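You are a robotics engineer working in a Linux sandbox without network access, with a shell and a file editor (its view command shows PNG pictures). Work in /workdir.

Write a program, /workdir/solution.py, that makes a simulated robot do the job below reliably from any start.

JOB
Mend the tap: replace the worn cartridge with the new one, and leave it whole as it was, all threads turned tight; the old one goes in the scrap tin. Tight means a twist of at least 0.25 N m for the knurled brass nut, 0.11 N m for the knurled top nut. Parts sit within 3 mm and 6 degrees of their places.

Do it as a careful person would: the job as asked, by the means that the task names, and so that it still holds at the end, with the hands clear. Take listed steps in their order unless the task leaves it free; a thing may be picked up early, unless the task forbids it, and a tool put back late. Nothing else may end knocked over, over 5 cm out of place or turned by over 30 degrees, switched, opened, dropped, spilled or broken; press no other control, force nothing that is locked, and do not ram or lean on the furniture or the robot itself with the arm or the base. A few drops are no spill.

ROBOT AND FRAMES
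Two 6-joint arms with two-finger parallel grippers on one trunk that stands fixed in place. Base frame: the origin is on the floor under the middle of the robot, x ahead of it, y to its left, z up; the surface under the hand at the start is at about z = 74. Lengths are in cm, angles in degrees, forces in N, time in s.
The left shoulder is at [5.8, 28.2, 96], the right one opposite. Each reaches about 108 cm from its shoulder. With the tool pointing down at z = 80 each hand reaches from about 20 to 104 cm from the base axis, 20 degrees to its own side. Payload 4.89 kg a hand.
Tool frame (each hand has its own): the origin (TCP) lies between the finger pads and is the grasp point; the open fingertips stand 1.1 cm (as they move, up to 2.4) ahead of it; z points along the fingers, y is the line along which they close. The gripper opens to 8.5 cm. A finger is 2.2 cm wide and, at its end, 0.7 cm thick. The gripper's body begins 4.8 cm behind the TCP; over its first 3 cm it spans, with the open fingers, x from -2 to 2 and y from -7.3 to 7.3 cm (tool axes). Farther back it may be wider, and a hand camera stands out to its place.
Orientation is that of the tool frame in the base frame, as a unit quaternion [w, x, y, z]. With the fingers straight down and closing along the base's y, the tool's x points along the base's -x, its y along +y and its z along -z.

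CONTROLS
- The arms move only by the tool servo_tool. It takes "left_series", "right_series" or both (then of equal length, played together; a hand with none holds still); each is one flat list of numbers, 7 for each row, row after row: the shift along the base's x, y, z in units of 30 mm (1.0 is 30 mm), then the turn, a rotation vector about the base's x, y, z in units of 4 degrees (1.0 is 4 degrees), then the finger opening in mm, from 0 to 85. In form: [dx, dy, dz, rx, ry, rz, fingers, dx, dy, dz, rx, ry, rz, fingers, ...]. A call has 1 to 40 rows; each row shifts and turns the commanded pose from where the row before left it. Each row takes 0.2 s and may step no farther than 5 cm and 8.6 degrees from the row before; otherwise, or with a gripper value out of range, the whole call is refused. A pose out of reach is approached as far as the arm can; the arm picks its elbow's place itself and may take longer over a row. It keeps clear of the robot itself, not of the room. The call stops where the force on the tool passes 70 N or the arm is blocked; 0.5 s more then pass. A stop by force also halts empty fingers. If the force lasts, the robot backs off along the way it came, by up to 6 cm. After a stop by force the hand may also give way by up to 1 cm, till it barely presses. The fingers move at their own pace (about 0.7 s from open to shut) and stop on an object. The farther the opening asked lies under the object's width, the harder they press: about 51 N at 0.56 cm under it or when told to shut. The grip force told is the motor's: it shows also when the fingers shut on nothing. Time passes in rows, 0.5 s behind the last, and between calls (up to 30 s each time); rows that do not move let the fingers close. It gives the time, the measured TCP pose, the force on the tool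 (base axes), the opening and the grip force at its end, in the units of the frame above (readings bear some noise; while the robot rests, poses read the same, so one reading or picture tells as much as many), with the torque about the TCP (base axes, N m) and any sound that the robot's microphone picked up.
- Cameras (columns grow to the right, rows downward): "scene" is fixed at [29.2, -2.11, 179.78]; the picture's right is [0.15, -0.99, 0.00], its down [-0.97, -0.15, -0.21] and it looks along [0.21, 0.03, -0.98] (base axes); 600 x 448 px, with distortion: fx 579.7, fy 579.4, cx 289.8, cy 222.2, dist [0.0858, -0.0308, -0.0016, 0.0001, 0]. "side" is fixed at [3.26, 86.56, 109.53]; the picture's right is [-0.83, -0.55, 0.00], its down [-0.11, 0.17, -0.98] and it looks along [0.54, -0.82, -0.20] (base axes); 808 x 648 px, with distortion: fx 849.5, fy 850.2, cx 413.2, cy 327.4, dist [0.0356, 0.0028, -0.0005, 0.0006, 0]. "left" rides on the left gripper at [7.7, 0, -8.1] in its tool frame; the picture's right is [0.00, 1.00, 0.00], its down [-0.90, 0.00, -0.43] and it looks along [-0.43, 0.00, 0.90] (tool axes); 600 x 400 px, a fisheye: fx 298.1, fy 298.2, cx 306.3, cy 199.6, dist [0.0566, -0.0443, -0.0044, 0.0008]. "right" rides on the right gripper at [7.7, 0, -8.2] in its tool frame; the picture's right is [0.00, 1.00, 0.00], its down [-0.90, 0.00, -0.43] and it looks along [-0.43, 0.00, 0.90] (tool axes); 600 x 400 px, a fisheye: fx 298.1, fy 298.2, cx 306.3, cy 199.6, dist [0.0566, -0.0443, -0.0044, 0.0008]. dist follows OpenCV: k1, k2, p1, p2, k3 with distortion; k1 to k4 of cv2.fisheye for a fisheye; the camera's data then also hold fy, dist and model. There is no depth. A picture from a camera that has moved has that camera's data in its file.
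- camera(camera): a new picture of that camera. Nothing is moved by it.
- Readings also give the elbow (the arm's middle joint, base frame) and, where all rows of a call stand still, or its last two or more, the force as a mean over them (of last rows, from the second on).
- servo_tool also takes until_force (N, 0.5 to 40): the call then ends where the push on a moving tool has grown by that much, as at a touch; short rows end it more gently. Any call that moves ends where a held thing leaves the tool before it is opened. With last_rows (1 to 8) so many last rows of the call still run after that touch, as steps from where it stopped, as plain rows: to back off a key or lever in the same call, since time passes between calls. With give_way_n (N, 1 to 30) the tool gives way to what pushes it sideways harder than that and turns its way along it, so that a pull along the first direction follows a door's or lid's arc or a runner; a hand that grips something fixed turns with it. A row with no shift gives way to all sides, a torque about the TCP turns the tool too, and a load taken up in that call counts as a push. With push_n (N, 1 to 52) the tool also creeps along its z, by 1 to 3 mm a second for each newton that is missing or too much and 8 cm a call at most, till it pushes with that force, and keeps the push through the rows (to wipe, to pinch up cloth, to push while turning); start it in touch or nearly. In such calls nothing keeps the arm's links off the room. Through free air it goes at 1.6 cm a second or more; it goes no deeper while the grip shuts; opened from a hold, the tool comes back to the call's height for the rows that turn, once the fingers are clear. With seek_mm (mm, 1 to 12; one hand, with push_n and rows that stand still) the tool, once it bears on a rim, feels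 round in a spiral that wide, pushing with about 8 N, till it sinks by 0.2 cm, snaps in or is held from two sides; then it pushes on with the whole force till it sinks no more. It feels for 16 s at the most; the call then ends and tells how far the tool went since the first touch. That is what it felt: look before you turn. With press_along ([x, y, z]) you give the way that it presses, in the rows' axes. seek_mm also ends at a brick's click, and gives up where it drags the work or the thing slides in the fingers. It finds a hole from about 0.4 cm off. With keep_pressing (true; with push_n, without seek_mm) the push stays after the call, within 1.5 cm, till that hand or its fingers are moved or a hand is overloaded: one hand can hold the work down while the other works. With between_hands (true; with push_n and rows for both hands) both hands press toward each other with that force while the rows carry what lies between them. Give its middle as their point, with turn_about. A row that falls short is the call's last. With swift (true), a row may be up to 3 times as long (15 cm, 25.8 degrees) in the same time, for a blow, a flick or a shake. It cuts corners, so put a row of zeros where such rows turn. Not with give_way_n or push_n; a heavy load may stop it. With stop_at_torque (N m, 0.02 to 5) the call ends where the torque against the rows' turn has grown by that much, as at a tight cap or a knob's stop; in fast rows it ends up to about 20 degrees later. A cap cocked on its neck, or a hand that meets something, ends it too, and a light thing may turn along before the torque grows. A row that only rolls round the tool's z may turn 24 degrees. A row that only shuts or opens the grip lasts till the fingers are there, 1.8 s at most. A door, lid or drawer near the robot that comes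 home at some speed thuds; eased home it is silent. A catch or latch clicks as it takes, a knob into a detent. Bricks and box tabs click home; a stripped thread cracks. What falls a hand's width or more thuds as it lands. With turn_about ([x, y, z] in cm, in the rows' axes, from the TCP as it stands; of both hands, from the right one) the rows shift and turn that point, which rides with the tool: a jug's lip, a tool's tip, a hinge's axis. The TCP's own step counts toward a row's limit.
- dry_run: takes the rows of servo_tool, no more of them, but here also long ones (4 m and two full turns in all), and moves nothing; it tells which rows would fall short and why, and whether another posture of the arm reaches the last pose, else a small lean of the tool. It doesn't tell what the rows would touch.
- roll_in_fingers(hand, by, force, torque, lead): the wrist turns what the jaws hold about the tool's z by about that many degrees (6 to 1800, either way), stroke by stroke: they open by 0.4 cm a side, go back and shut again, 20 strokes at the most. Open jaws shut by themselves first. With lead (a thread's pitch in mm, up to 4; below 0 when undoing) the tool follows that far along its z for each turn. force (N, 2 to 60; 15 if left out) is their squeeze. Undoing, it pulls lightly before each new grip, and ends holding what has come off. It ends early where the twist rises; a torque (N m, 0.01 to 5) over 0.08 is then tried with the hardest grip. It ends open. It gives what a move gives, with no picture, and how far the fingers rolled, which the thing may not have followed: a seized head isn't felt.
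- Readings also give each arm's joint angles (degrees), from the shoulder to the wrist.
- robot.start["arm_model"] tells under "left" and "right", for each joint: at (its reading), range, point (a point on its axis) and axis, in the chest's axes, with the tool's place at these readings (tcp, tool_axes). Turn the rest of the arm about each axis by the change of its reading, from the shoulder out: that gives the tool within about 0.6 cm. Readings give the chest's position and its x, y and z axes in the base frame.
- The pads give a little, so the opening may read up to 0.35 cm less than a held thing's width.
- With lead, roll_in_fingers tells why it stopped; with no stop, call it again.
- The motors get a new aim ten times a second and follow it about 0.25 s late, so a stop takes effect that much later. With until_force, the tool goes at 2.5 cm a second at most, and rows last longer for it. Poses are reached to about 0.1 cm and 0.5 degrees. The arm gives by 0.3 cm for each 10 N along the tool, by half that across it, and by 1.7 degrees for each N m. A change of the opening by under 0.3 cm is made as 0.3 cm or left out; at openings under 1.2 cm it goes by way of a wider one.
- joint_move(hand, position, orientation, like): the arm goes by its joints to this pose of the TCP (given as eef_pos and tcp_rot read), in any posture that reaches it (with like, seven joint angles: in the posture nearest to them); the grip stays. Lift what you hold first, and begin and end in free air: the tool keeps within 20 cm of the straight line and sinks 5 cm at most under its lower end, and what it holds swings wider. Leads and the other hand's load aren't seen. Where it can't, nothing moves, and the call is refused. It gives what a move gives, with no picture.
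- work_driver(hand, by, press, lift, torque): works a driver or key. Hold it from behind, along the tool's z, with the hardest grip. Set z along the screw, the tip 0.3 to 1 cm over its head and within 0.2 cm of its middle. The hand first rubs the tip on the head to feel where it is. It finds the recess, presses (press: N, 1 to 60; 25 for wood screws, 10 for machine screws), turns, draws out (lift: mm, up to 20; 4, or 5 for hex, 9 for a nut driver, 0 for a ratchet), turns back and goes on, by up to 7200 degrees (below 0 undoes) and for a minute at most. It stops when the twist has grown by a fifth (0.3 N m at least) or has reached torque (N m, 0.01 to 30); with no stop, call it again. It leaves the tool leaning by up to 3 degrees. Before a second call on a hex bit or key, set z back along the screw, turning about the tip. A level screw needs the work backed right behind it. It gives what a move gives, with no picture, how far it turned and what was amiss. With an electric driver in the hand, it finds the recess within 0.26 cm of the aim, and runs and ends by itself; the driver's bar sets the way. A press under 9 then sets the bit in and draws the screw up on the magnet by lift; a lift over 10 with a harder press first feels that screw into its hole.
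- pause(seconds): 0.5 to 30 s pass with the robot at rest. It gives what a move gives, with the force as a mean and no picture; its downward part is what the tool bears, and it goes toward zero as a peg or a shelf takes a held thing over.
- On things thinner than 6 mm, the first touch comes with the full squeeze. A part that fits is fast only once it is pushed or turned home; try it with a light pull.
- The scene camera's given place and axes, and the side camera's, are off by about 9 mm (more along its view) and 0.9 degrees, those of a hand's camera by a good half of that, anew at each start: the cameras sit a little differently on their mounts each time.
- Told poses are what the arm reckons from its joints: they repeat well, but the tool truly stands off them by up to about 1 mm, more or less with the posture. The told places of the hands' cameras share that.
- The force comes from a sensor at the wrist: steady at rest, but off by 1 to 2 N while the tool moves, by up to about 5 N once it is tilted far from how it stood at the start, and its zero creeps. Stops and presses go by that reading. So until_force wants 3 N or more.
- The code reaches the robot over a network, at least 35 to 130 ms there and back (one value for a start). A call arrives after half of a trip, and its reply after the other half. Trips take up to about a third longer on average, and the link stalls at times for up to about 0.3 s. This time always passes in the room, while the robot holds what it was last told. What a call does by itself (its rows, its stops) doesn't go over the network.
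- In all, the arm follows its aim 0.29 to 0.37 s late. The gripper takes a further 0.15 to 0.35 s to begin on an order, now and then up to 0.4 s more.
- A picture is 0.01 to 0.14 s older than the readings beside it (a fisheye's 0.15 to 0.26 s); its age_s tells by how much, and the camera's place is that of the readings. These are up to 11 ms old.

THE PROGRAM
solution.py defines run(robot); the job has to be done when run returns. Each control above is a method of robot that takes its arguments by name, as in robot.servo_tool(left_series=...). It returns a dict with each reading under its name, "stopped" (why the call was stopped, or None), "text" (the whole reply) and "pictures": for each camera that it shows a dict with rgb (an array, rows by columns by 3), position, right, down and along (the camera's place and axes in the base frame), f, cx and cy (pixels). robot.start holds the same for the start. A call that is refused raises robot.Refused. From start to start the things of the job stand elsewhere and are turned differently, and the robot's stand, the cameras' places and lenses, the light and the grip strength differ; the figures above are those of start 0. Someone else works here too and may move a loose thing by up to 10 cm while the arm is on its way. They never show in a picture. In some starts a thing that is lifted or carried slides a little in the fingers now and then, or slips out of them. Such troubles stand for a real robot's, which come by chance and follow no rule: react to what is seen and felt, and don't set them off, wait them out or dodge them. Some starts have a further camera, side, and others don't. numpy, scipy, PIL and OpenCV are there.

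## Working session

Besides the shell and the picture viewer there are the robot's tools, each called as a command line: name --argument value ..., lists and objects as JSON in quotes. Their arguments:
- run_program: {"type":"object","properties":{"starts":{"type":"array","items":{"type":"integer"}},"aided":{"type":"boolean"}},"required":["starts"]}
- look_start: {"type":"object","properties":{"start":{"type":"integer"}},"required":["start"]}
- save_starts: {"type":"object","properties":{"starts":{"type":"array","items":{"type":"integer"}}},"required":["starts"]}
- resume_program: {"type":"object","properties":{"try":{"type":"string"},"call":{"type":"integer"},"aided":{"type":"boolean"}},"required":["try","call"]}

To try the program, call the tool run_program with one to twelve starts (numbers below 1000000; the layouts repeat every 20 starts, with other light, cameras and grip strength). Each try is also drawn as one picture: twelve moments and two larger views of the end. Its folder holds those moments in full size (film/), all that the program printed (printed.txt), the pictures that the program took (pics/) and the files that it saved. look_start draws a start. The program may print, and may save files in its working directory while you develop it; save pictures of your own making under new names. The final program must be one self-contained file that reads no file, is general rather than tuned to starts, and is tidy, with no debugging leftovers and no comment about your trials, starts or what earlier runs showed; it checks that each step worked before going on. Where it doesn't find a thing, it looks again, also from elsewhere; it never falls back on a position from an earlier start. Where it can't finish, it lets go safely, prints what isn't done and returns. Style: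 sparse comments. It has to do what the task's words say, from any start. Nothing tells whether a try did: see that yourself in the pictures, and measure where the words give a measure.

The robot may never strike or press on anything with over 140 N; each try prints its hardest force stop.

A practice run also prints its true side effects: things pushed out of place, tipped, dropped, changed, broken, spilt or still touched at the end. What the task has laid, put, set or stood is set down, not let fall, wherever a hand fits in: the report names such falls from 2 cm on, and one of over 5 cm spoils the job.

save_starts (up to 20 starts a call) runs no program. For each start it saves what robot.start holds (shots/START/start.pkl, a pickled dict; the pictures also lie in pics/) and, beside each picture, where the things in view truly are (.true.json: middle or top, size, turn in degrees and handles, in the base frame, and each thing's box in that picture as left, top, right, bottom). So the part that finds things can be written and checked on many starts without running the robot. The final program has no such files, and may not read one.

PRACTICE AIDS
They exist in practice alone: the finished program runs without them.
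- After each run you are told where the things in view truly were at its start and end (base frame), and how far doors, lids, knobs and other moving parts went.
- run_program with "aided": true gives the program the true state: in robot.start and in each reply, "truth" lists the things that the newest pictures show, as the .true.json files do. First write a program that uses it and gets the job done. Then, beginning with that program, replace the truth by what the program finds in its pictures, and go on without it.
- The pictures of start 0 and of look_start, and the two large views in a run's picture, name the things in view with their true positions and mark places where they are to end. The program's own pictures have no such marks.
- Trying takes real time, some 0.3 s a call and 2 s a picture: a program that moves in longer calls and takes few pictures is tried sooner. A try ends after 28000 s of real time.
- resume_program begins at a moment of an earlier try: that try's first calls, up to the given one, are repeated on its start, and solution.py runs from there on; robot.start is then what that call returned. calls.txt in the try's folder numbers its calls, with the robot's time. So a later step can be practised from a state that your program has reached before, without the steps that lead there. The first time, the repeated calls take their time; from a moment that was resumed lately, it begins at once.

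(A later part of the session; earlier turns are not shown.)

```bash
cd /workdir && mkdir -p v && cat > mont.py <<'E'
import sys, numpy as np
from PIL import Image, ImageDraw
def mont(files, out, cols, scale=1.0, labels=None):
    ims=[Image.open(f).convert('RGB') if isinstance(f,str) else Image.fromarray(f) for f in files]
    ims=[i.resize((int(i.width*scale),int(i.height*scale)),Image.LANCZOS) for i in ims]
    w=max(i.width for i in ims);h=max(i.height for i in ims)
    rows=(len(ims)+cols-1)//cols
    M=Image.new('RGB',(w*cols,h*rows))
    d=ImageDraw.Draw(M)
    for k,i in enumerate(ims):
        M.paste(i,(w*(k%cols),h*(k//cols)))
        d.text((w*(k%cols)+3,h*(k//cols)+3),str(labels[k] if labels else k),fill=(255,255,0))
    M.save(out)
E
python3 -c "
from mont import *
import pickle
S=[pickle.load(open(f'shots/{i}/start.pkl','rb')) for i in range(20)]
mont([s['pictures']['scene']['rgb'] for s in S[:9]],'v/a.png',3)
mont([s['pictures']['scene']['rgb'] for s in S[9:]],'v/b.png',3,labels=list(range(9,20)))
im=Image.fromarray(S[0]['pictures']['side']['rgb']).crop((0,210,600,648)); im.resize((1800,1314),Image.LANCZOS).save('v/c.png')
import json,glob
for i in range(20):
    T={}
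    for f in glob.glob(f'shots/{i}/pics/*.true.json'):
        for t in json.load(open(f))['things']:
            if 'centre' in t: T[t['name']]=t
    print(i,list(S[i]['pictures']),S[i]['left_eef_pos'],S[i]['right_eef_pos'],S[i]['chest position'])
    for n,t in T.items():
        if 'mailer' in n and n!='teal mailer': continue
        print('   ',n,t['centre'],t.get('size'),t.get('yaw'),t.get('foot_top_z'))
"
```

```text
0 ['scene', 'right', 'left', 'side'] [57.86, 27.88, 108.55] [52.87, -27.2, 106.45] [0.01, -0.01, 96.02]
    new cartridge [46.3, 0.2, 78.6] [3.5, 3.8, 9.3] 37.0 [74.0, 83.3]
    chrome handle [54.8, 3.0, 86.0] [4.0, 10.5, 1.8] -90.0 [85.1, 86.9]
    chrome dome [58.0, 3.0, 83.3] [5.4, 5.4, 3.0] -90.0 [81.8, 84.9]
    knurled top nut [58.0, 3.0, 87.7] [2.5, 2.5, 1.5] -90.0 [86.9, 88.4]
    wall lamp plug [74.8, 36.2, 112.2] [3.4, 3.8, 4.3] -90.0 [110.3, 114.1]
    leaflet [63.9, 31.2, 88.3] [42.0, 14.5, 28.7] -100.0 [74.0, 102.7]
    wall lamp cord [74.5, 29.5, 134.3] None None None
    scrap tin [52.0, -14.5, 75.4] [11.5, 11.5, 2.8] -90.0 [74.0, 76.8]
    teal mailer [55.6, -47.0, 74.1] [18.6, 11.3, 0.3] -90.0 [74.0, 74.3]
1 ['scene', 'right', 'left', 'side'] [54.8, 11.83, 105.41] [53.02, -31.8, 104.01] [0.0, 0.01, 96.0]
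    new cartridge [93.8, -7.2, 78.6] [3.5, 3.8, 9.3] 68.0 [74.0, 83.3]
    chrome handle [79.7, -7.0, 86.0] [4.0, 10.5, 1.8] -90.0 [85.1, 86.9]
    chrome dome [83.0, -7.0, 83.3] [5.4, 5.4, 3.0] -90.0 [81.8, 84.9]
    knurled top nut [83.0, -7.0, 87.7] [2.5, 2.5, 1.5] -90.0 [86.9, 88.4]
    scrap tin [77.0, -24.5, 75.4] [11.5, 11.5, 2.8] -90.0 [74.0, 76.8]
    leaflet [88.9, 22.7, 88.3] [42.0, 14.5, 28.7] -94.0 [74.0, 102.7]
2 ['scene', 'right', 'left', 'side'] [63.59, 30.45, 104.71] [62.5, -17.4, 106.96] [-0.01, 0.0, 95.99]
    new cartridge [93.5, 3.4, 78.6] [3.5, 3.8, 9.3] 89.0 [74.0, 83.3]
    chrome handle [79.8, 8.0, 86.0] [4.0, 10.5, 1.8] -90.0 [85.1, 86.9]
    chrome dome [83.0, 8.0, 83.3] [5.4, 5.4, 3.0] -90.0 [81.8, 84.9]
    knurled top nut [83.0, 8.0, 87.7] [2.5, 2.5, 1.5] -90.0 [86.9, 88.4]
    leaflet [89.1, 39.3, 88.3] [42.0, 14.5, 28.7] -94.0 [74.0, 102.7]
    scrap tin [77.0, -9.5, 75.4] [11.5, 11.5, 2.8] -90.0 [74.0, 76.8]
    wall lamp plug [99.8, 41.2, 112.2] [3.4, 3.8, 4.3] -90.0 [110.3, 114.1]
    teal mailer [80.6, -42.0, 74.1] [18.6, 11.3, 0.3] -90.0 [74.0, 74.3]
3 ['scene', 'right', 'left', 'side'] [51.12, 23.02, 113.19] [53.54, -16.74, 112.81] [-0.02, 0.01, 95.99]
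    new cartridge [72.2, 15.6, 78.6] [3.5, 3.8, 9.3] 98.0 [74.0, 83.3]
    chrome handle [79.7, 8.0, 86.0] [4.0, 10.5, 1.8] -90.0 [85.1, 86.9]
    chrome dome [83.0, 8.0, 83.3] [5.4, 5.4, 3.0] -90.0 [81.8, 84.9]
    knurled top nut [83.0, 8.0, 87.7] [2.5, 2.5, 1.5] -90.0 [86.9, 88.4]
4 ['scene', 'right', 'left', 'side'] [54.2, 14.2, 105.51] [67.33, -31.27, 107.63] [-0.01, 0.01, 96.01]
    new cartridge [48.4, 8.3, 78.6] [3.5, 3.8, 9.3] -164.0 [74.0, 83.3]
    chrome handle [54.7, -7.0, 86.0] [4.0, 10.5, 1.8] -90.0 [85.1, 86.9]
    chrome dome [58.0, -7.0, 83.3] [5.4, 5.4, 3.0] -90.0 [81.8, 84.9]
    knurled top nut [58.0, -7.0, 87.7] [2.5, 2.5, 1.5] -90.0 [86.9, 88.4]
    wall lamp plug [74.8, 26.2, 112.2] [3.4, 3.8, 4.3] -90.0 [110.3, 114.1]
    leaflet [63.7, 23.7, 88.3] [42.0, 14.5, 28.7] -102.0 [74.0, 102.7]
    wall lamp cord [74.5, 19.5, 134.3] None None None
    scrap tin [46.9, -9.4, 75.4] [11.5, 11.5, 2.8] 97.0 [74.0, 76.8]
5 ['scene', 'right', 'left', 'side'] [62.53, 37.05, 107.93] [54.09, -14.72, 112.4] [-0.01, -0.0, 95.99]
    new cartridge [92.8, -0.7, 78.6] [3.5, 3.8, 9.3] 143.0 [74.0, 83.3]
    chrome handle [79.7, 8.0, 86.0] [4.0, 10.5, 1.8] -90.0 [85.1, 86.9]
    chrome dome [83.0, 8.0, 83.3] [5.4, 5.4, 3.0] -90.0 [81.8, 84.9]
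    knurled top nut [83.0, 8.0, 87.7] [2.5, 2.5, 1.5] -90.0 [86.9, 88.4]
    leaflet [86.8, 39.4, 88.3] [42.0, 14.5, 28.7] -82.0 [74.0, 102.7]
    wall lamp plug [99.7, 41.2, 112.2] [3.4, 3.8, 4.3] -90.0 [110.3, 114.1]
    scrap tin [77.0, -9.5, 75.4] [11.5, 11.5, 2.8] -90.0 [74.0, 76.8]
6 ['scene', 'right', 'left', 'side'] [53.26, 17.46, 104.42] [63.42, -22.18, 110.3] [-0.01, 0.01, 96.0]
    new cartridge [72.0, 13.4, 78.6] [3.5, 3.8, 9.3] -87.0 [74.0, 83.3]
    chrome handle [79.7, -2.0, 86.0] [4.0, 10.5, 1.8] -90.0 [85.1, 86.9]
    chrome dome [83.0, -2.0, 83.3] [5.4, 5.4, 3.0] -90.0 [81.8, 84.9]
    knurled top nut [83.0, -2.0, 87.7] [2.5, 2.5, 1.5] -90.0 [86.9, 88.4]
    scrap tin [77.0, -19.5, 75.4] [11.5, 11.5, 2.8] -90.0 [74.0, 76.8]
    leaflet [88.4, 28.8, 88.3] [42.0, 14.5, 28.7] -86.0 [74.0, 102.7]
7 ['scene', 'right', 'left', 'side'] [55.07, 24.81, 110.66] [62.98, -22.22, 104.22] [0.01, 0.01, 95.99]
    new cartridge [72.0, 22.5, 78.6] [3.5, 3.8, 9.3] -96.0 [74.0, 83.3]
    chrome handle [79.8, 8.0, 86.0] [4.0, 10.5, 1.8] -90.0 [85.1, 86.9]
    chrome dome [83.0, 8.0, 83.3] [5.4, 5.4, 3.0] -90.0 [81.8, 84.9]
    knurled top nut [83.0, 8.0, 87.7] [2.5, 2.5, 1.5] -90.0 [86.9, 88.4]
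    scrap tin [77.0, -9.5, 75.4] [11.5, 11.5, 2.8] -90.0 [74.0, 76.8]
    teal mailer [80.6, -42.0, 74.1] [18.6, 11.3, 0.3] -90.0 [74.0, 74.3]
8 ['scene', 'right', 'left', 'side'] [56.66, 26.08, 103.89] [53.26, -17.75, 107.19] [-0.01, -0.02, 96.0]
    new cartridge [59.9, 14.5, 78.6] [3.5, 3.8, 9.3] 66.0 [74.0, 83.3]
    chrome handle [64.7, 8.0, 86.0] [4.0, 10.5, 1.8] -90.0 [85.1, 86.9]
    chrome dome [68.0, 8.0, 83.3] [5.4, 5.4, 3.0] -90.0 [81.8, 84.9]
    knurled top nut [68.0, 8.0, 87.7] [2.5, 2.5, 1.5] -90.0 [86.9, 88.4]
    leaflet [76.7, 39.8, 88.3] [42.0, 14.5, 28.7] -92.0 [74.0, 102.7]
    wall lamp plug [84.7, 41.2, 112.2] [3.4, 3.8, 4.3] -90.0 [110.3, 114.1]
    scrap tin [62.0, -9.5, 75.4] [11.5, 11.5, 2.8] -90.0 [74.0, 76.8]
    wall lamp cord [84.5, 34.6, 134.3] None None None
    teal mailer [65.6, -42.0, 74.1] [18.6, 11.3, 0.3] -90.0 [74.0, 74.3]
9 ['scene', 'right', 'left', 'side'] [59.73, 27.94, 103.45] [51.55, -22.01, 112.77] [-0.0, 0.0, 96.0]
    new cartridge [76.1, 15.1, 78.6] [3.5, 3.8, 9.3] 72.0 [74.0, 83.3]
    chrome handle [79.8, 8.0, 86.0] [4.0, 10.5, 1.8] -90.0 [85.1, 86.9]
    chrome dome [83.0, 8.0, 83.3] [5.4, 5.4, 3.0] -90.0 [81.8, 84.9]
    knurled top nut [83.0, 8.0, 87.7] [2.5, 2.5, 1.5] -90.0 [86.9, 88.4]
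    leaflet [90.5, 39.0, 88.3] [42.0, 14.5, 28.7] -92.0 [74.0, 102.7]
    wall lamp plug [99.8, 41.2, 112.2] [3.4, 3.8, 4.3] -90.0 [110.3, 114.1]
10 ['scene', 'right', 'left', 'side'] [53.38, 36.36, 105.97] [61.46, -19.96, 111.55] [0.02, 0.0, 95.97]
    new cartridge [61.7, 23.2, 78.6] [3.5, 3.8, 9.3] 131.0 [74.0, 83.3]
    chrome handle [69.8, 13.0, 86.0] [4.0, 10.5, 1.8] -90.0 [85.1, 86.9]
    chrome dome [73.0, 13.0, 83.3] [5.4, 5.4, 3.0] -90.0 [81.8, 84.9]
    knurled top nut [73.0, 13.0, 87.7] [2.5, 2.5, 1.5] -90.0 [86.9, 88.4]
    leaflet [77.8, 44.1, 88.3] [42.0, 14.5, 28.7] -96.0 [74.0, 102.7]
    wall lamp plug [89.8, 46.2, 112.2] [3.4, 3.8, 4.3] -90.0 [110.3, 114.1]
    scrap tin [67.0, -4.5, 75.4] [11.5, 11.5, 2.8] -90.0 [74.0, 76.8]
    teal mailer [70.6, -37.0, 74.1] [18.6, 11.3, 0.3] -90.0 [74.0, 74.3]
11 ['scene', 'right', 'left', 'side'] [66.49, 23.62, 104.03] [49.78, -25.73, 109.6] [-0.0, 0.01, 95.99]
    new cartridge [74.5, 7.3, 78.6] [3.5, 3.8, 9.3] 160.0 [74.0, 83.3]
    chrome handle [79.8, 3.0, 86.0] [4.0, 10.5, 1.8] -90.0 [85.1, 86.9]
    chrome dome [83.0, 3.0, 83.3] [5.4, 5.4, 3.0] -90.0 [81.8, 84.9]
    knurled top nut [83.0, 3.0, 87.7] [2.5, 2.5, 1.5] -90.0 [86.9, 88.4]
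    leaflet [87.3, 33.8, 88.3] [42.0, 14.5, 28.7] -101.0 [74.0, 102.7]
    wall lamp plug [99.8, 36.2, 112.2] [3.4, 3.8, 4.3] -90.0 [110.3, 114.1]
12 ['scene', 'right', 'left', 'side'] [65.17, 37.21, 106.01] [53.78, -15.74, 106.32] [-0.02, 0.02, 95.99]
    new cartridge [78.7, 29.1, 78.6] [3.5, 3.8, 9.3] -145.0 [74.0, 83.3]
    chrome handle [79.8, 3.0, 86.0] [4.0, 10.5, 1.8] -90.0 [85.1, 86.9]
    chrome dome [83.0, 3.0, 83.3] [5.4, 5.4, 3.0] -90.0 [81.8, 84.9]
    knurled top nut [83.0, 3.0, 87.7] [2.5, 2.5, 1.5] -90.0 [86.9, 88.4]
    wall lamp plug [99.8, 36.2, 112.2] [3.4, 3.8, 4.3] -90.0 [110.3, 114.1]
    leaflet [92.9, 34.0, 88.3] [42.0, 14.5, 28.7] -90.0 [74.0, 102.7]
    scrap tin [71.5, 5.0, 75.4] [11.5, 11.5, 2.8] 90.0 [74.0, 76.8]
13 ['scene', 'right', 'left', 'side'] [50.69, 23.92, 103.33] [53.57, -16.53, 112.56] [0.01, -0.01, 96.01]
    new cartridge [87.7, 15.3, 78.6] [3.5, 3.8, 9.3] -57.0 [74.0, 83.3]
    chrome handle [74.7, 13.0, 86.0] [4.0, 10.5, 1.8] -90.0 [85.1, 86.9]
    chrome dome [78.0, 13.0, 83.3] [5.4, 5.4, 3.0] -90.0 [81.8, 84.9]
    knurled top nut [78.0, 13.0, 87.7] [2.5, 2.5, 1.5] -90.0 [86.9, 88.4]
    leaflet [82.6, 43.6, 88.3] [42.0, 14.5, 28.7] -83.0 [74.0, 102.7]
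    scrap tin [72.0, -4.5, 75.4] [11.5, 11.5, 2.8] -90.0 [74.0, 76.8]
14 ['scene', 'right', 'left', 'side'] [59.09, 20.95, 104.71] [55.32, -27.0, 108.98] [0.02, 0.0, 96.0]
    new cartridge [62.9, 13.6, 78.6] [3.5, 3.8, 9.3] -162.0 [74.0, 83.3]
    chrome handle [69.7, -2.0, 86.0] [4.0, 10.5, 1.8] -90.0 [85.1, 86.9]
    chrome dome [73.0, -2.0, 83.3] [5.4, 5.4, 3.0] -90.0 [81.8, 84.9]
    knurled top nut [73.0, -2.0, 87.7] [2.5, 2.5, 1.5] -90.0 [86.9, 88.4]
    leaflet [81.6, 29.5, 88.3] [42.0, 14.5, 28.7] -93.0 [74.0, 102.7]
    wall lamp plug [89.8, 31.2, 112.2] [3.4, 3.8, 4.3] -90.0 [110.3, 114.1]
    scrap tin [67.0, -19.5, 75.4] [11.5, 11.5, 2.8] -90.0 [74.0, 76.8]
    wall lamp cord [89.5, 24.5, 134.3] None None None
15 ['scene', 'right', 'left', 'side'] [58.48, 26.89, 111.41] [62.96, -17.6, 106.82] [-0.01, 0.0, 96.01]
    new cartridge [91.5, -4.3, 78.6] [3.5, 3.8, 9.3] -104.0 [74.0, 83.3]
    chrome handle [74.8, 8.0, 86.0] [4.0, 10.5, 1.8] -90.0 [85.1, 86.9]
    chrome dome [78.0, 8.0, 83.3] [5.4, 5.4, 3.0] -90.0 [81.8, 84.9]
    knurled top nut [78.0, 8.0, 87.7] [2.5, 2.5, 1.5] -90.0 [86.9, 88.4]
    scrap tin [72.0, -9.5, 75.4] [11.5, 11.5, 2.8] -90.0 [74.0, 76.8]
    wall lamp plug [94.8, 41.2, 112.2] [3.4, 3.8, 4.3] -90.0 [110.3, 114.1]
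    leaflet [86.1, 38.4, 88.3] [42.0, 14.5, 28.7] -91.0 [74.0, 102.7]
    teal mailer [75.6, -42.0, 74.1] [18.6, 11.3, 0.3] -90.0 [74.0, 74.3]
    wall lamp cord [94.5, 34.5, 134.3] None None None
16 ['scene', 'right', 'left', 'side'] [58.88, 30.28, 110.9] [52.41, -20.01, 112.98] [-0.0, 0.0, 96.0]
    new cartridge [69.8, 5.5, 78.6] [3.5, 3.8, 9.3] 42.0 [74.0, 83.3]
    chrome handle [74.8, 3.0, 86.0] [4.0, 10.5, 1.8] -90.0 [85.1, 86.9]
    chrome dome [78.0, 3.0, 83.3] [5.4, 5.4, 3.0] -90.0 [81.8, 84.9]
    knurled top nut [78.0, 3.0, 87.7] [2.5, 2.5, 1.5] -90.0 [86.9, 88.4]
    leaflet [81.8, 33.4, 88.3] [42.0, 14.5, 28.7] -104.0 [74.0, 102.7]
    wall lamp plug [94.8, 36.2, 112.2] [3.4, 3.8, 4.3] -90.0 [110.3, 114.1]
    wall lamp cord [94.5, 29.5, 134.3] None None None
    scrap tin [72.0, -14.5, 75.4] [11.5, 11.5, 2.8] -90.0 [74.0, 76.8]
17 ['scene', 'right', 'left', 'side'] [54.78, 24.02, 103.02] [58.32, -21.15, 103.46] [0.0, -0.01, 96.01]
    new cartridge [60.6, -3.7, 78.6] [3.5, 3.8, 9.3] -132.0 [74.0, 83.3]
    chrome handle [69.8, 3.0, 86.0] [4.0, 10.5, 1.8] -90.0 [85.1, 86.9]
    chrome dome [73.0, 3.0, 83.3] [5.4, 5.4, 3.0] -90.0 [81.8, 84.9]
    knurled top nut [73.0, 3.0, 87.7] [2.5, 2.5, 1.5] -90.0 [86.9, 88.4]
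    leaflet [74.4, 31.5, 88.3] [42.0, 14.5, 28.7] -98.0 [74.0, 102.7]
    scrap tin [67.0, -14.5, 75.4] [11.5, 11.5, 2.8] -90.0 [74.0, 76.8]
    wall lamp plug [89.8, 36.2, 112.2] [3.4, 3.8, 4.3] -90.0 [110.3, 114.1]
    teal mailer [70.6, -47.0, 74.1] [18.6, 11.3, 0.3] -90.0 [74.0, 74.3]
18 ['scene', 'right', 'left', 'side'] [52.97, 18.41, 104.11] [58.46, -31.1, 107.82] [-0.01, -0.02, 96.01]
    new cartridge [75.0, -12.5, 78.6] [3.5, 3.8, 9.3] -153.0 [74.0, 83.3]
    chrome handle [79.7, -7.0, 86.0] [4.0, 10.5, 1.8] -90.0 [85.1, 86.9]
    chrome dome [83.0, -7.0, 83.3] [5.4, 5.4, 3.0] -90.0 [81.8, 84.9]
    knurled top nut [83.0, -7.0, 87.7] [2.5, 2.5, 1.5] -90.0 [86.9, 88.4]
    scrap tin [77.0, -24.5, 75.4] [11.5, 11.5, 2.8] -90.0 [74.0, 76.8]
    leaflet [93.1, 20.5, 88.3] [42.0, 14.5, 28.7] -90.0 [74.0, 102.7]
19 ['scene', 'right', 'left', 'side'] [50.4, 31.5, 112.61] [54.18, -14.53, 106.5] [-0.0, 0.01, 95.99]
    new cartridge [60.5, 9.9, 78.6] [3.5, 3.8, 9.3] -91.0 [74.0, 83.3]
    chrome handle [69.8, 13.0, 86.0] [4.0, 10.5, 1.8] -90.0 [85.1, 86.9]
    chrome dome [73.0, 13.0, 83.3] [5.4, 5.4, 3.0] -90.0 [81.8, 84.9]
    knurled top nut [73.0, 13.0, 87.7] [2.5, 2.5, 1.5] -90.0 [86.9, 88.4]
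    scrap tin [67.0, -4.5, 75.4] [11.5, 11.5, 2.8] -90.0 [74.0, 76.8]
    wall lamp plug [89.8, 46.2, 112.2] [3.4, 3.8, 4.3] -90.0 [110.3, 114.1]
    leaflet [78.4, 44.3, 88.3] [42.0, 14.5, 28.7] -82.0 [74.0, 102.7]
    teal mailer [70.6, -37.0, 74.1] [18.6, 11.3, 0.3] -90.0 [74.0, 74.3]
```

View /workdir/v/c.png

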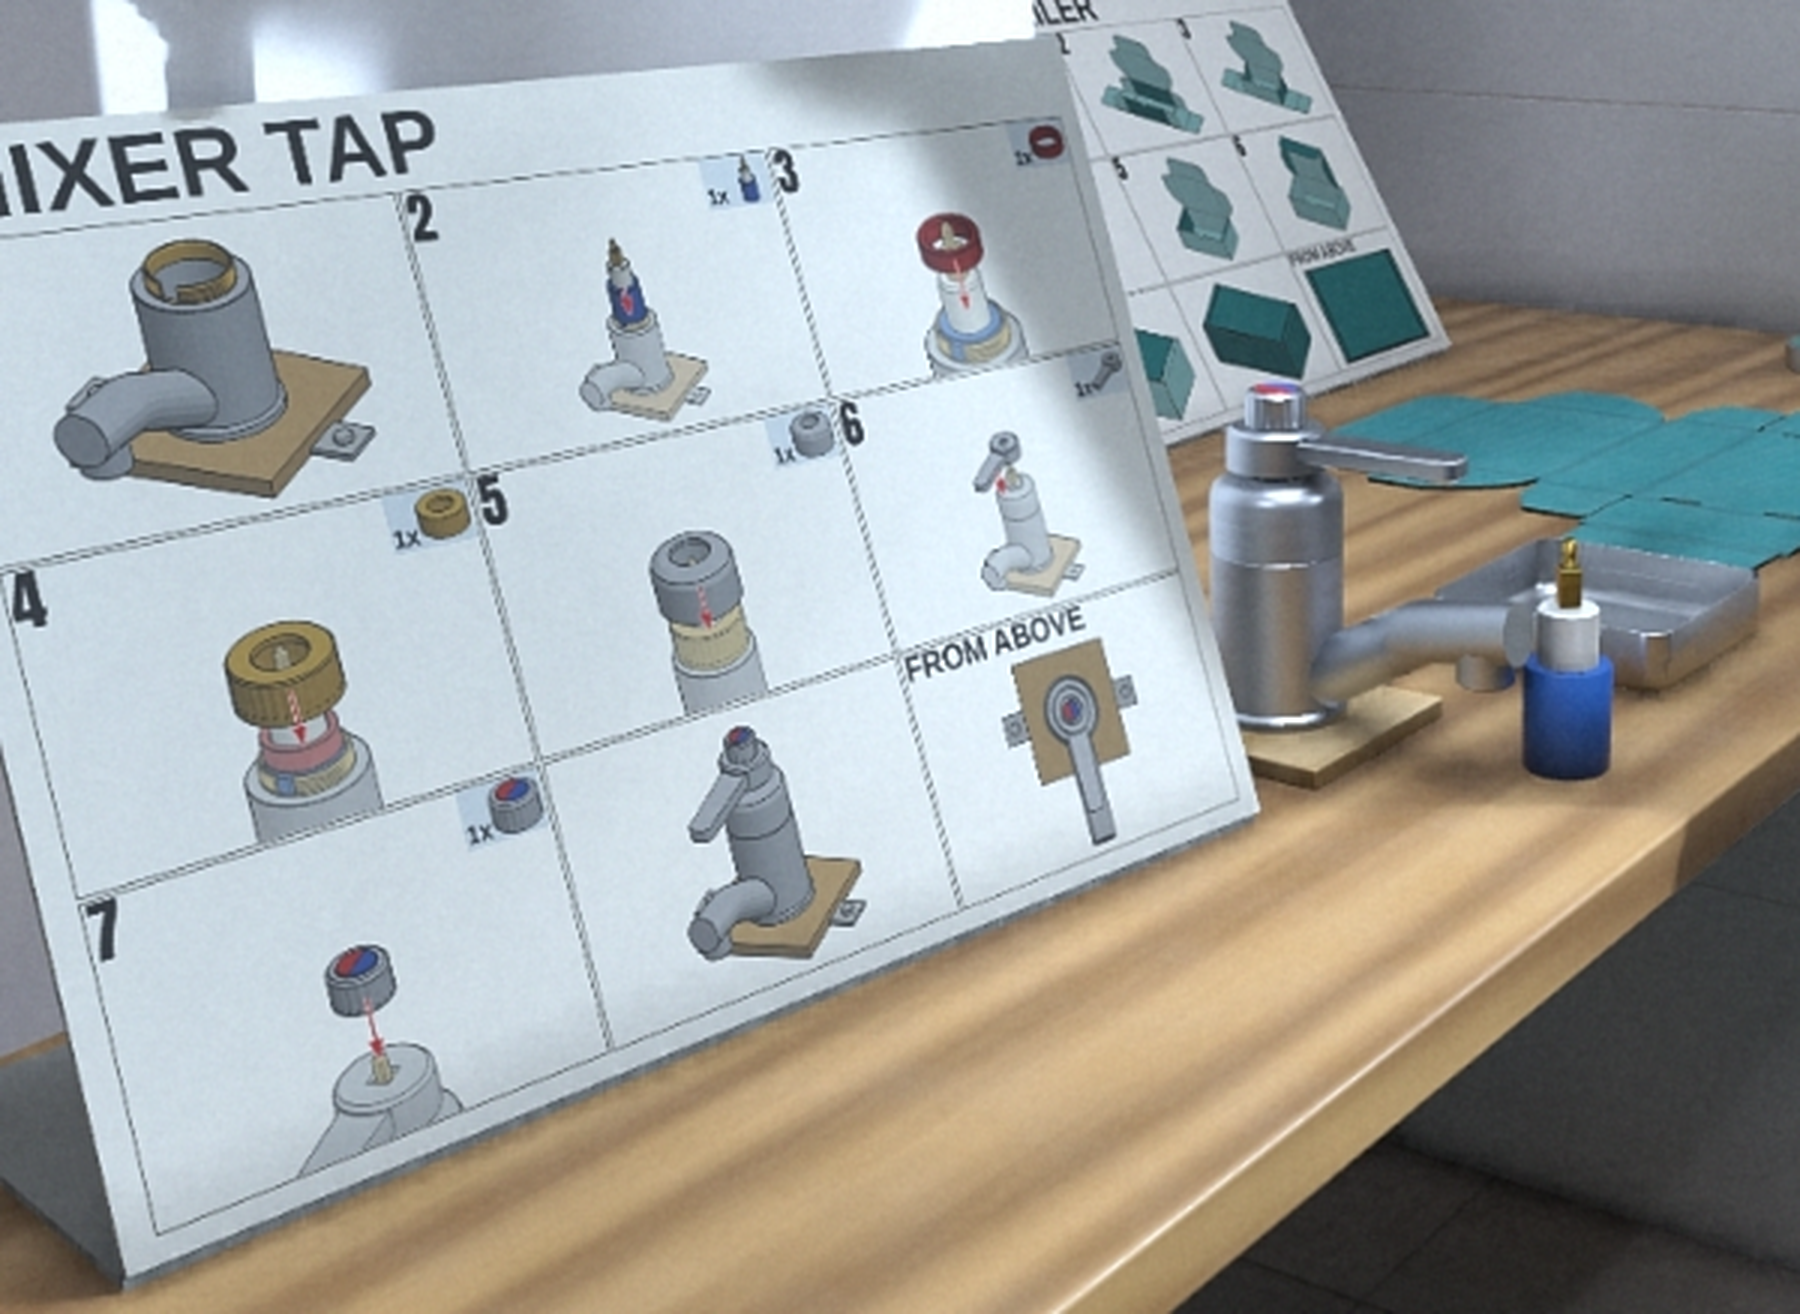

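View /workdir/v/a.png

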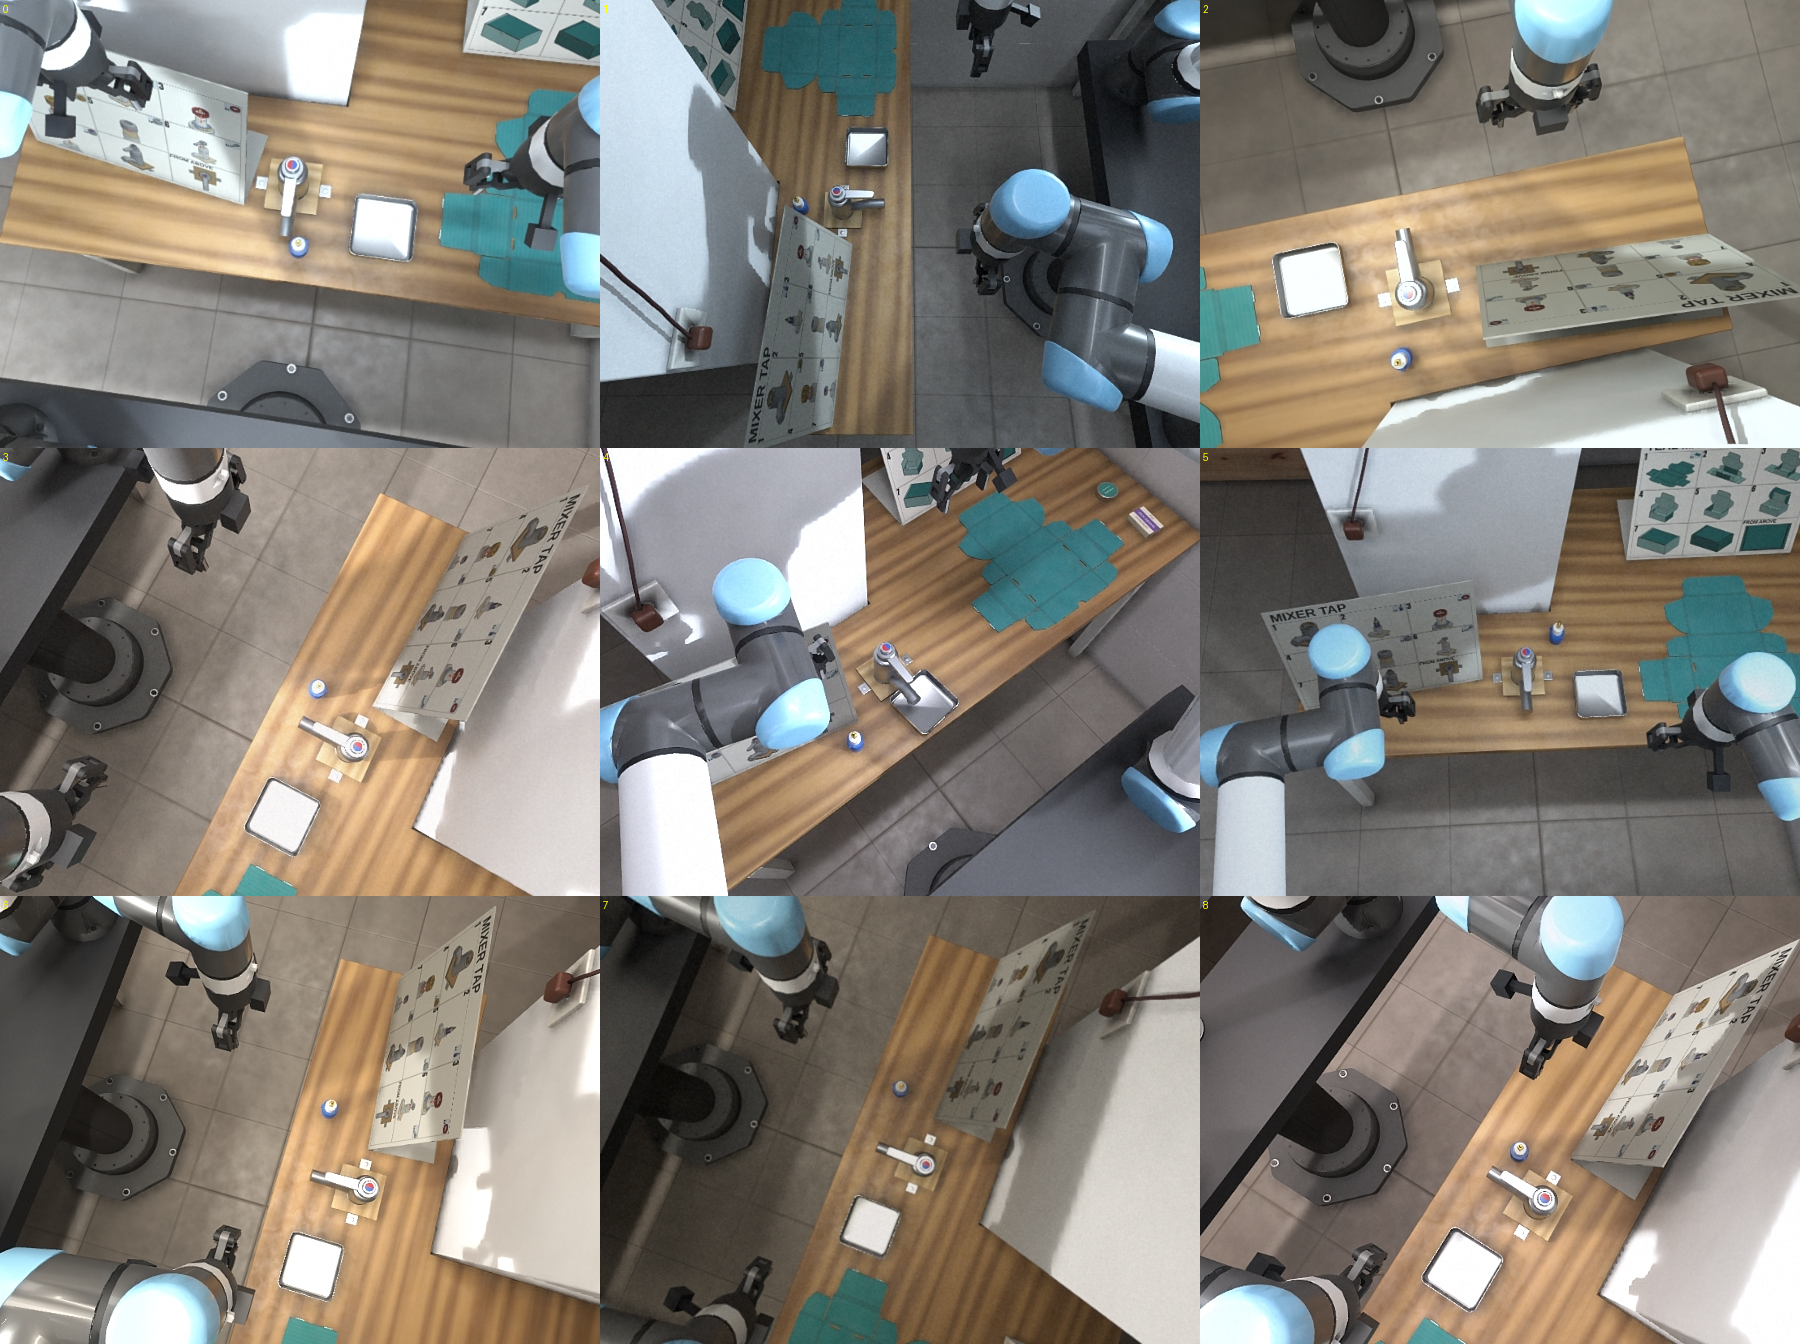

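View /workdir/v/b.png

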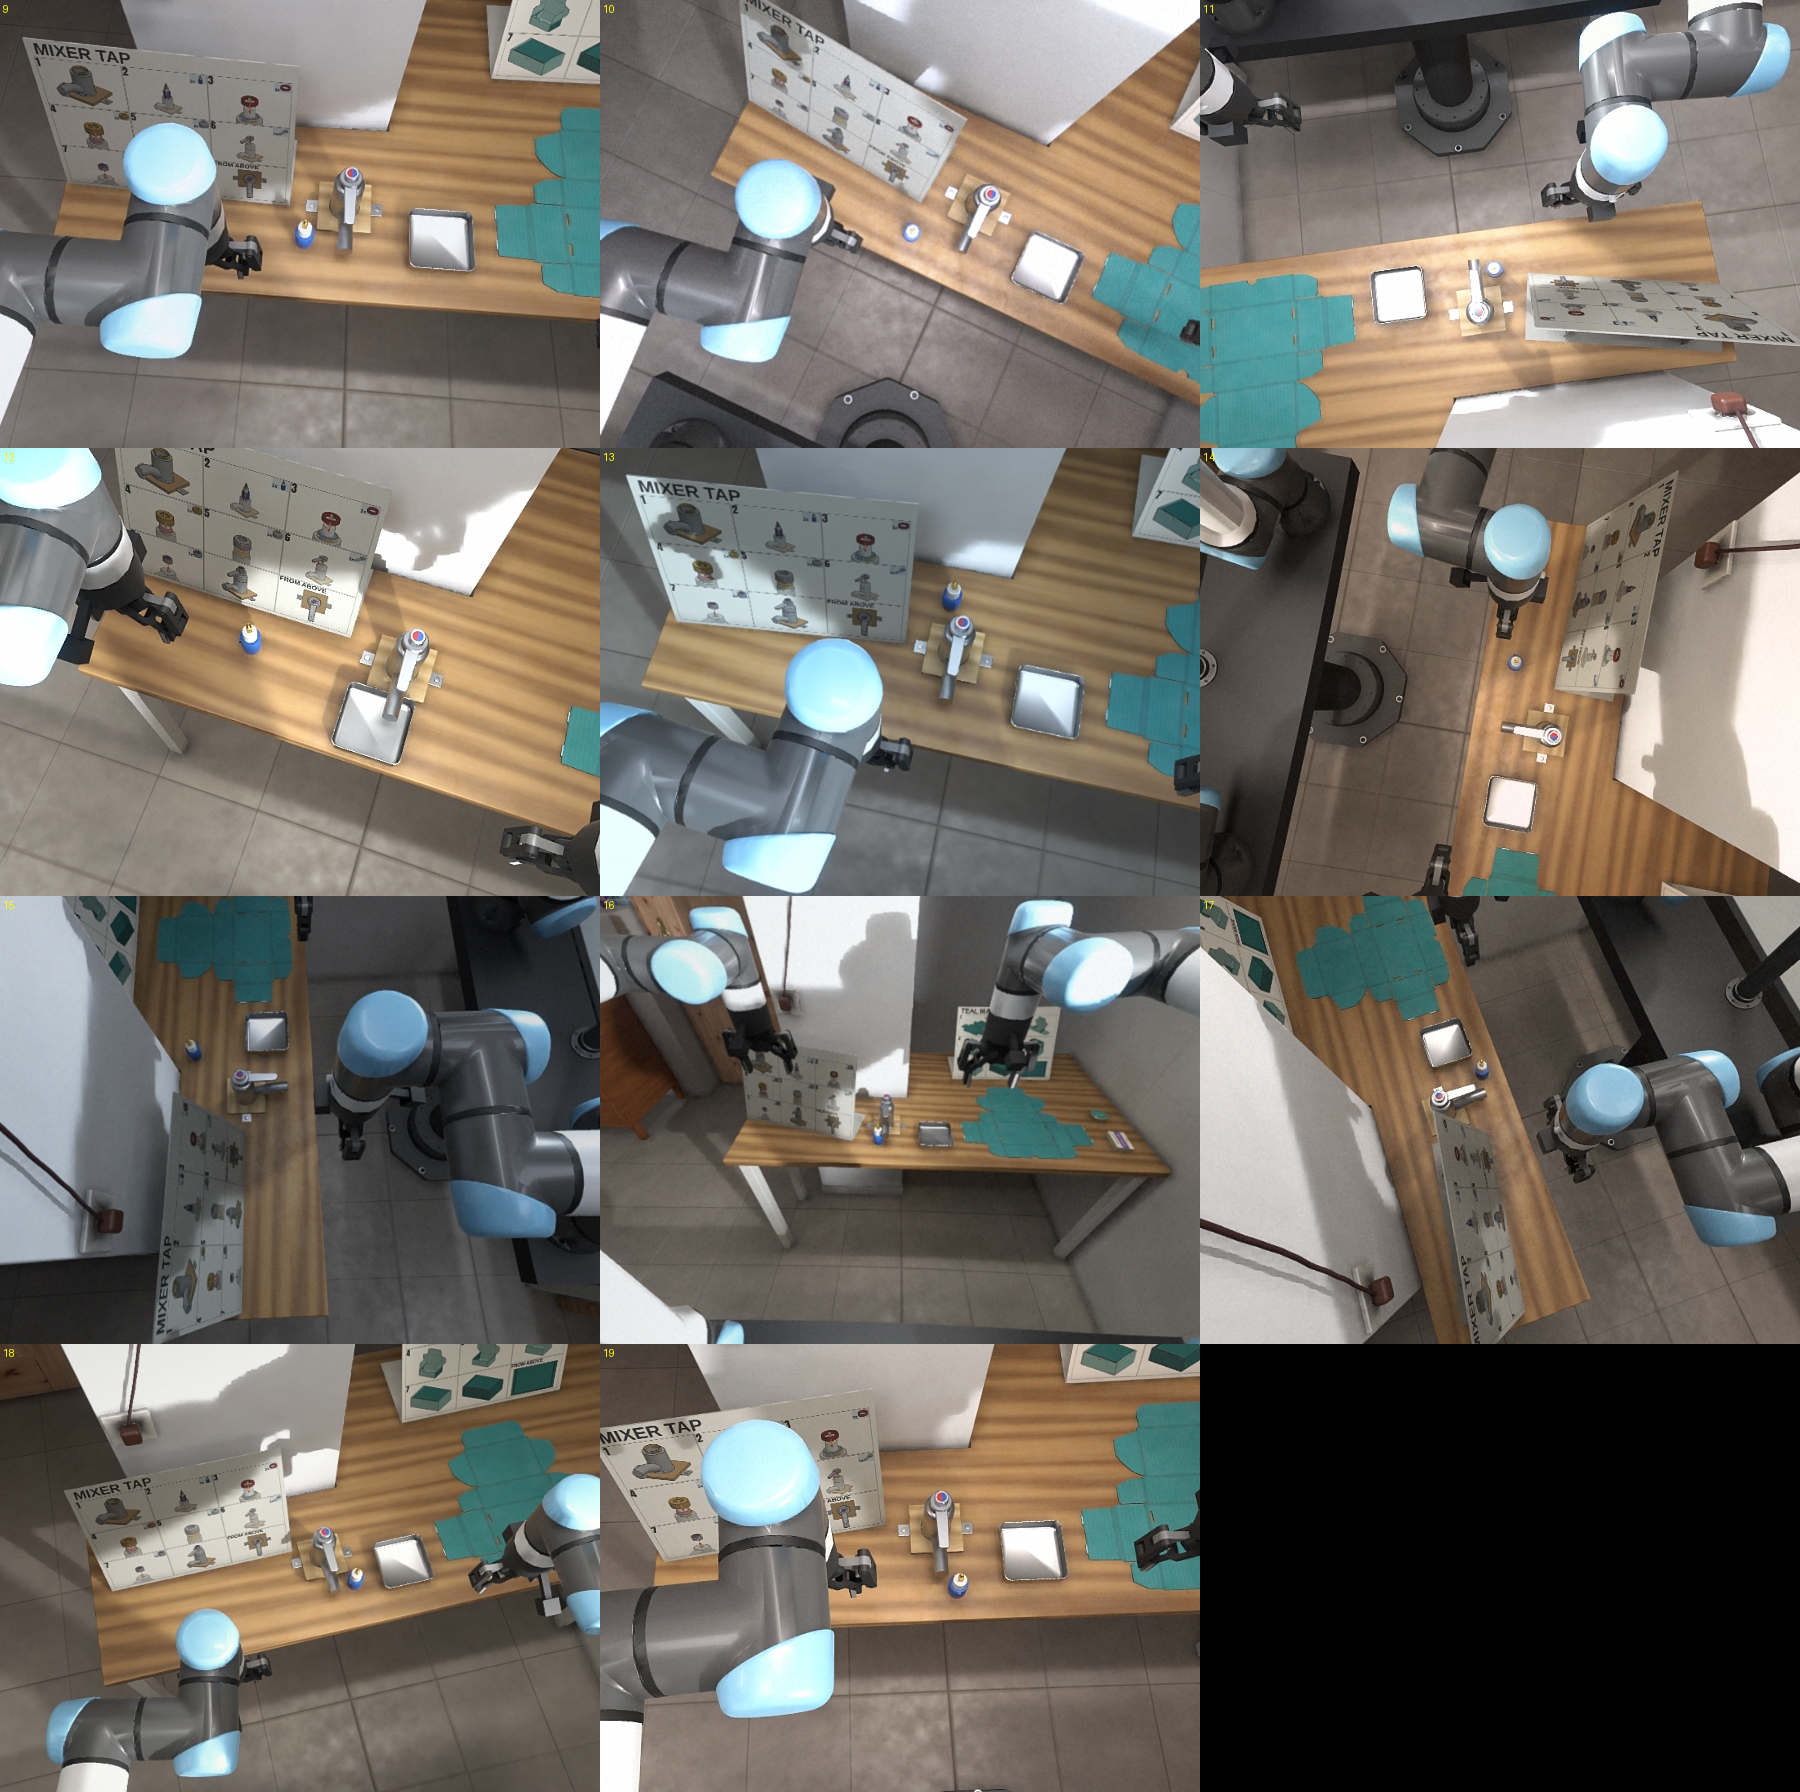

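```bash
cd /workdir && cat > dev.py <<'E'
import numpy as np, pickle, time
from scipy.spatial.transform import Rotation as Rot
DOWN=np.array([[-1.,0,0],[0,1,0],[0,0,-1]])
def Rz(a): return Rot.from_euler('z',a,degrees=True).as_matrix()
def Ry(a): return Rot.from_euler('y',a,degrees=True).as_matrix()
def Rx(a): return Rot.from_euler('x',a,degrees=True).as_matrix()
def q2R(q): return Rot.from_quat([q[1],q[2],q[3],q[0]]).as_matrix()
class H:
    def __init__(s,robot,side,gap=85):
        s.r=robot; s.side=side; s.last=robot.start; s.gap=gap; s.n=0; s.log=[]
    @property
    def p(s): return np.array(s.last[s.side+'_eef_pos'],float)
    @property
    def R(s): return q2R(s.last[s.side+'_tcp_rot'])
    def show(s,tag,r):
        d=s.side
        yaw=Rot.from_matrix(s.R@DOWN.T).as_euler('zyx',degrees=True).round(2)
        print(tag,'t',r.get('clock'),'p',r[d+'_eef_pos'],'zyx',yaw,'F',r[d+'_ft_force'],'T',r[d+'_wrist_torque'],'gap',r[d+'_finger_gap'],r[d+'_grip_force'],'stop',r['stopped'],'pics',list(r.get('pictures',{}) or {}))
        extra=[l for l in r['text'].split('\n') if not l.startswith(('left_','right_','clock','chest'))]
        if extra: print('    ',extra)
    def rows(s,rows,tag='rows',**k):
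        t=time.time()
        r=s.r.servo_tool(**{s.side+'_series':[float(x) for row in rows for x in row]},**k)
        s.last=r; s.gap=rows[-1][6]; s.show(tag+' [%.1fs]'%(time.time()-t),r); return r
    def go(s,p=None,R=None,gap=None,step=3.,rstep=8.,hold=0,tag='go',**k):
        p=s.p if p is None else np.array(p,float); R=s.R if R is None else R
        d=p-s.p; w=Rot.from_matrix(R@s.R.T).as_rotvec(degrees=True)
        n=int(max(1,np.ceil(np.linalg.norm(d)/step),np.ceil(np.linalg.norm(w)/rstep)))
        g=s.gap if gap is None else gap
        rows=[[*(d/n/3),*(w/n/4),g]]*n+[[0]*6+[g]]*hold
        for i in range(0,len(rows),40): r=s.rows(rows[i:i+40],tag,**k)
        return r
    def grip(s,gap,**k): return s.rows([[0]*6+[gap]],'grip %g'%gap,**k)
    def call(s,name,**k):
        t=time.time()
        r=getattr(s.r,name)(**k); s.last=r; s.show(name+str(k)+' [%.1fs]'%(time.time()-t),r); return r
    def pic(s,tag,cam=None):
        t=time.time()
        r=s.r.camera(camera=cam or s.side)
        P=r['pictures'][cam or s.side]
        d=dict(P); d['p']=s.p; d['R']=s.R; d['truth']=r.get('truth'); d['gap']=s.last[s.side+'_finger_gap']
        pickle.dump(d,open('%s.pkl'%tag,'wb'))
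        print('pic',tag,'[%.1fs]'%(time.time()-t),[k for k in r if k not in('pictures','text')] if s.n==0 else '')
        s.n+=1
        for t in r.get('truth') or []:
            if isinstance(t,dict) and 'centre' in t and not any(w in t['name'] for w in('mailer','lamp','leaflet')): print('      ',{k:v for k,v in t.items() if k!='box'})
        return r
def truth(r,name):
    for t in r['truth']:
        if t['name']==name and 'centre' in t: return t
E
cat dev.py > solution.py; cat >> solution.py <<'E'
def run(robot):
    print(type(robot.start['truth']))
    h=H(robot,'right')
    c=np.array(truth(robot.start,'knurled top nut')['centre'])
    h.go([c[0],c[1],100],DOWN)
    print(h.last['text'])
    h.pic('a0')
    h.go([c[0],c[1],93],DOWN)
    h.pic('a1')
    h.go([c[0],c[1],93],Rz(60)@DOWN)
    h.pic('a2')
    h.go([c[0],c[1],93],DOWN,gap=45)
    h.go([c[0],c[1],89.3],DOWN,step=1)
    h.pic('a3')
    h.pic('s3','side')
    h.grip(22)
    h.pic('a4')
    h.pic('s4','side')
    h.call('roll_in_fingers',hand='right',by=-1500,force=30,lead=-1.0)
    print(h.last['text'])
    h.pic('a5')
    h.pic('s5','side')
E
```

```text
(no output)
```

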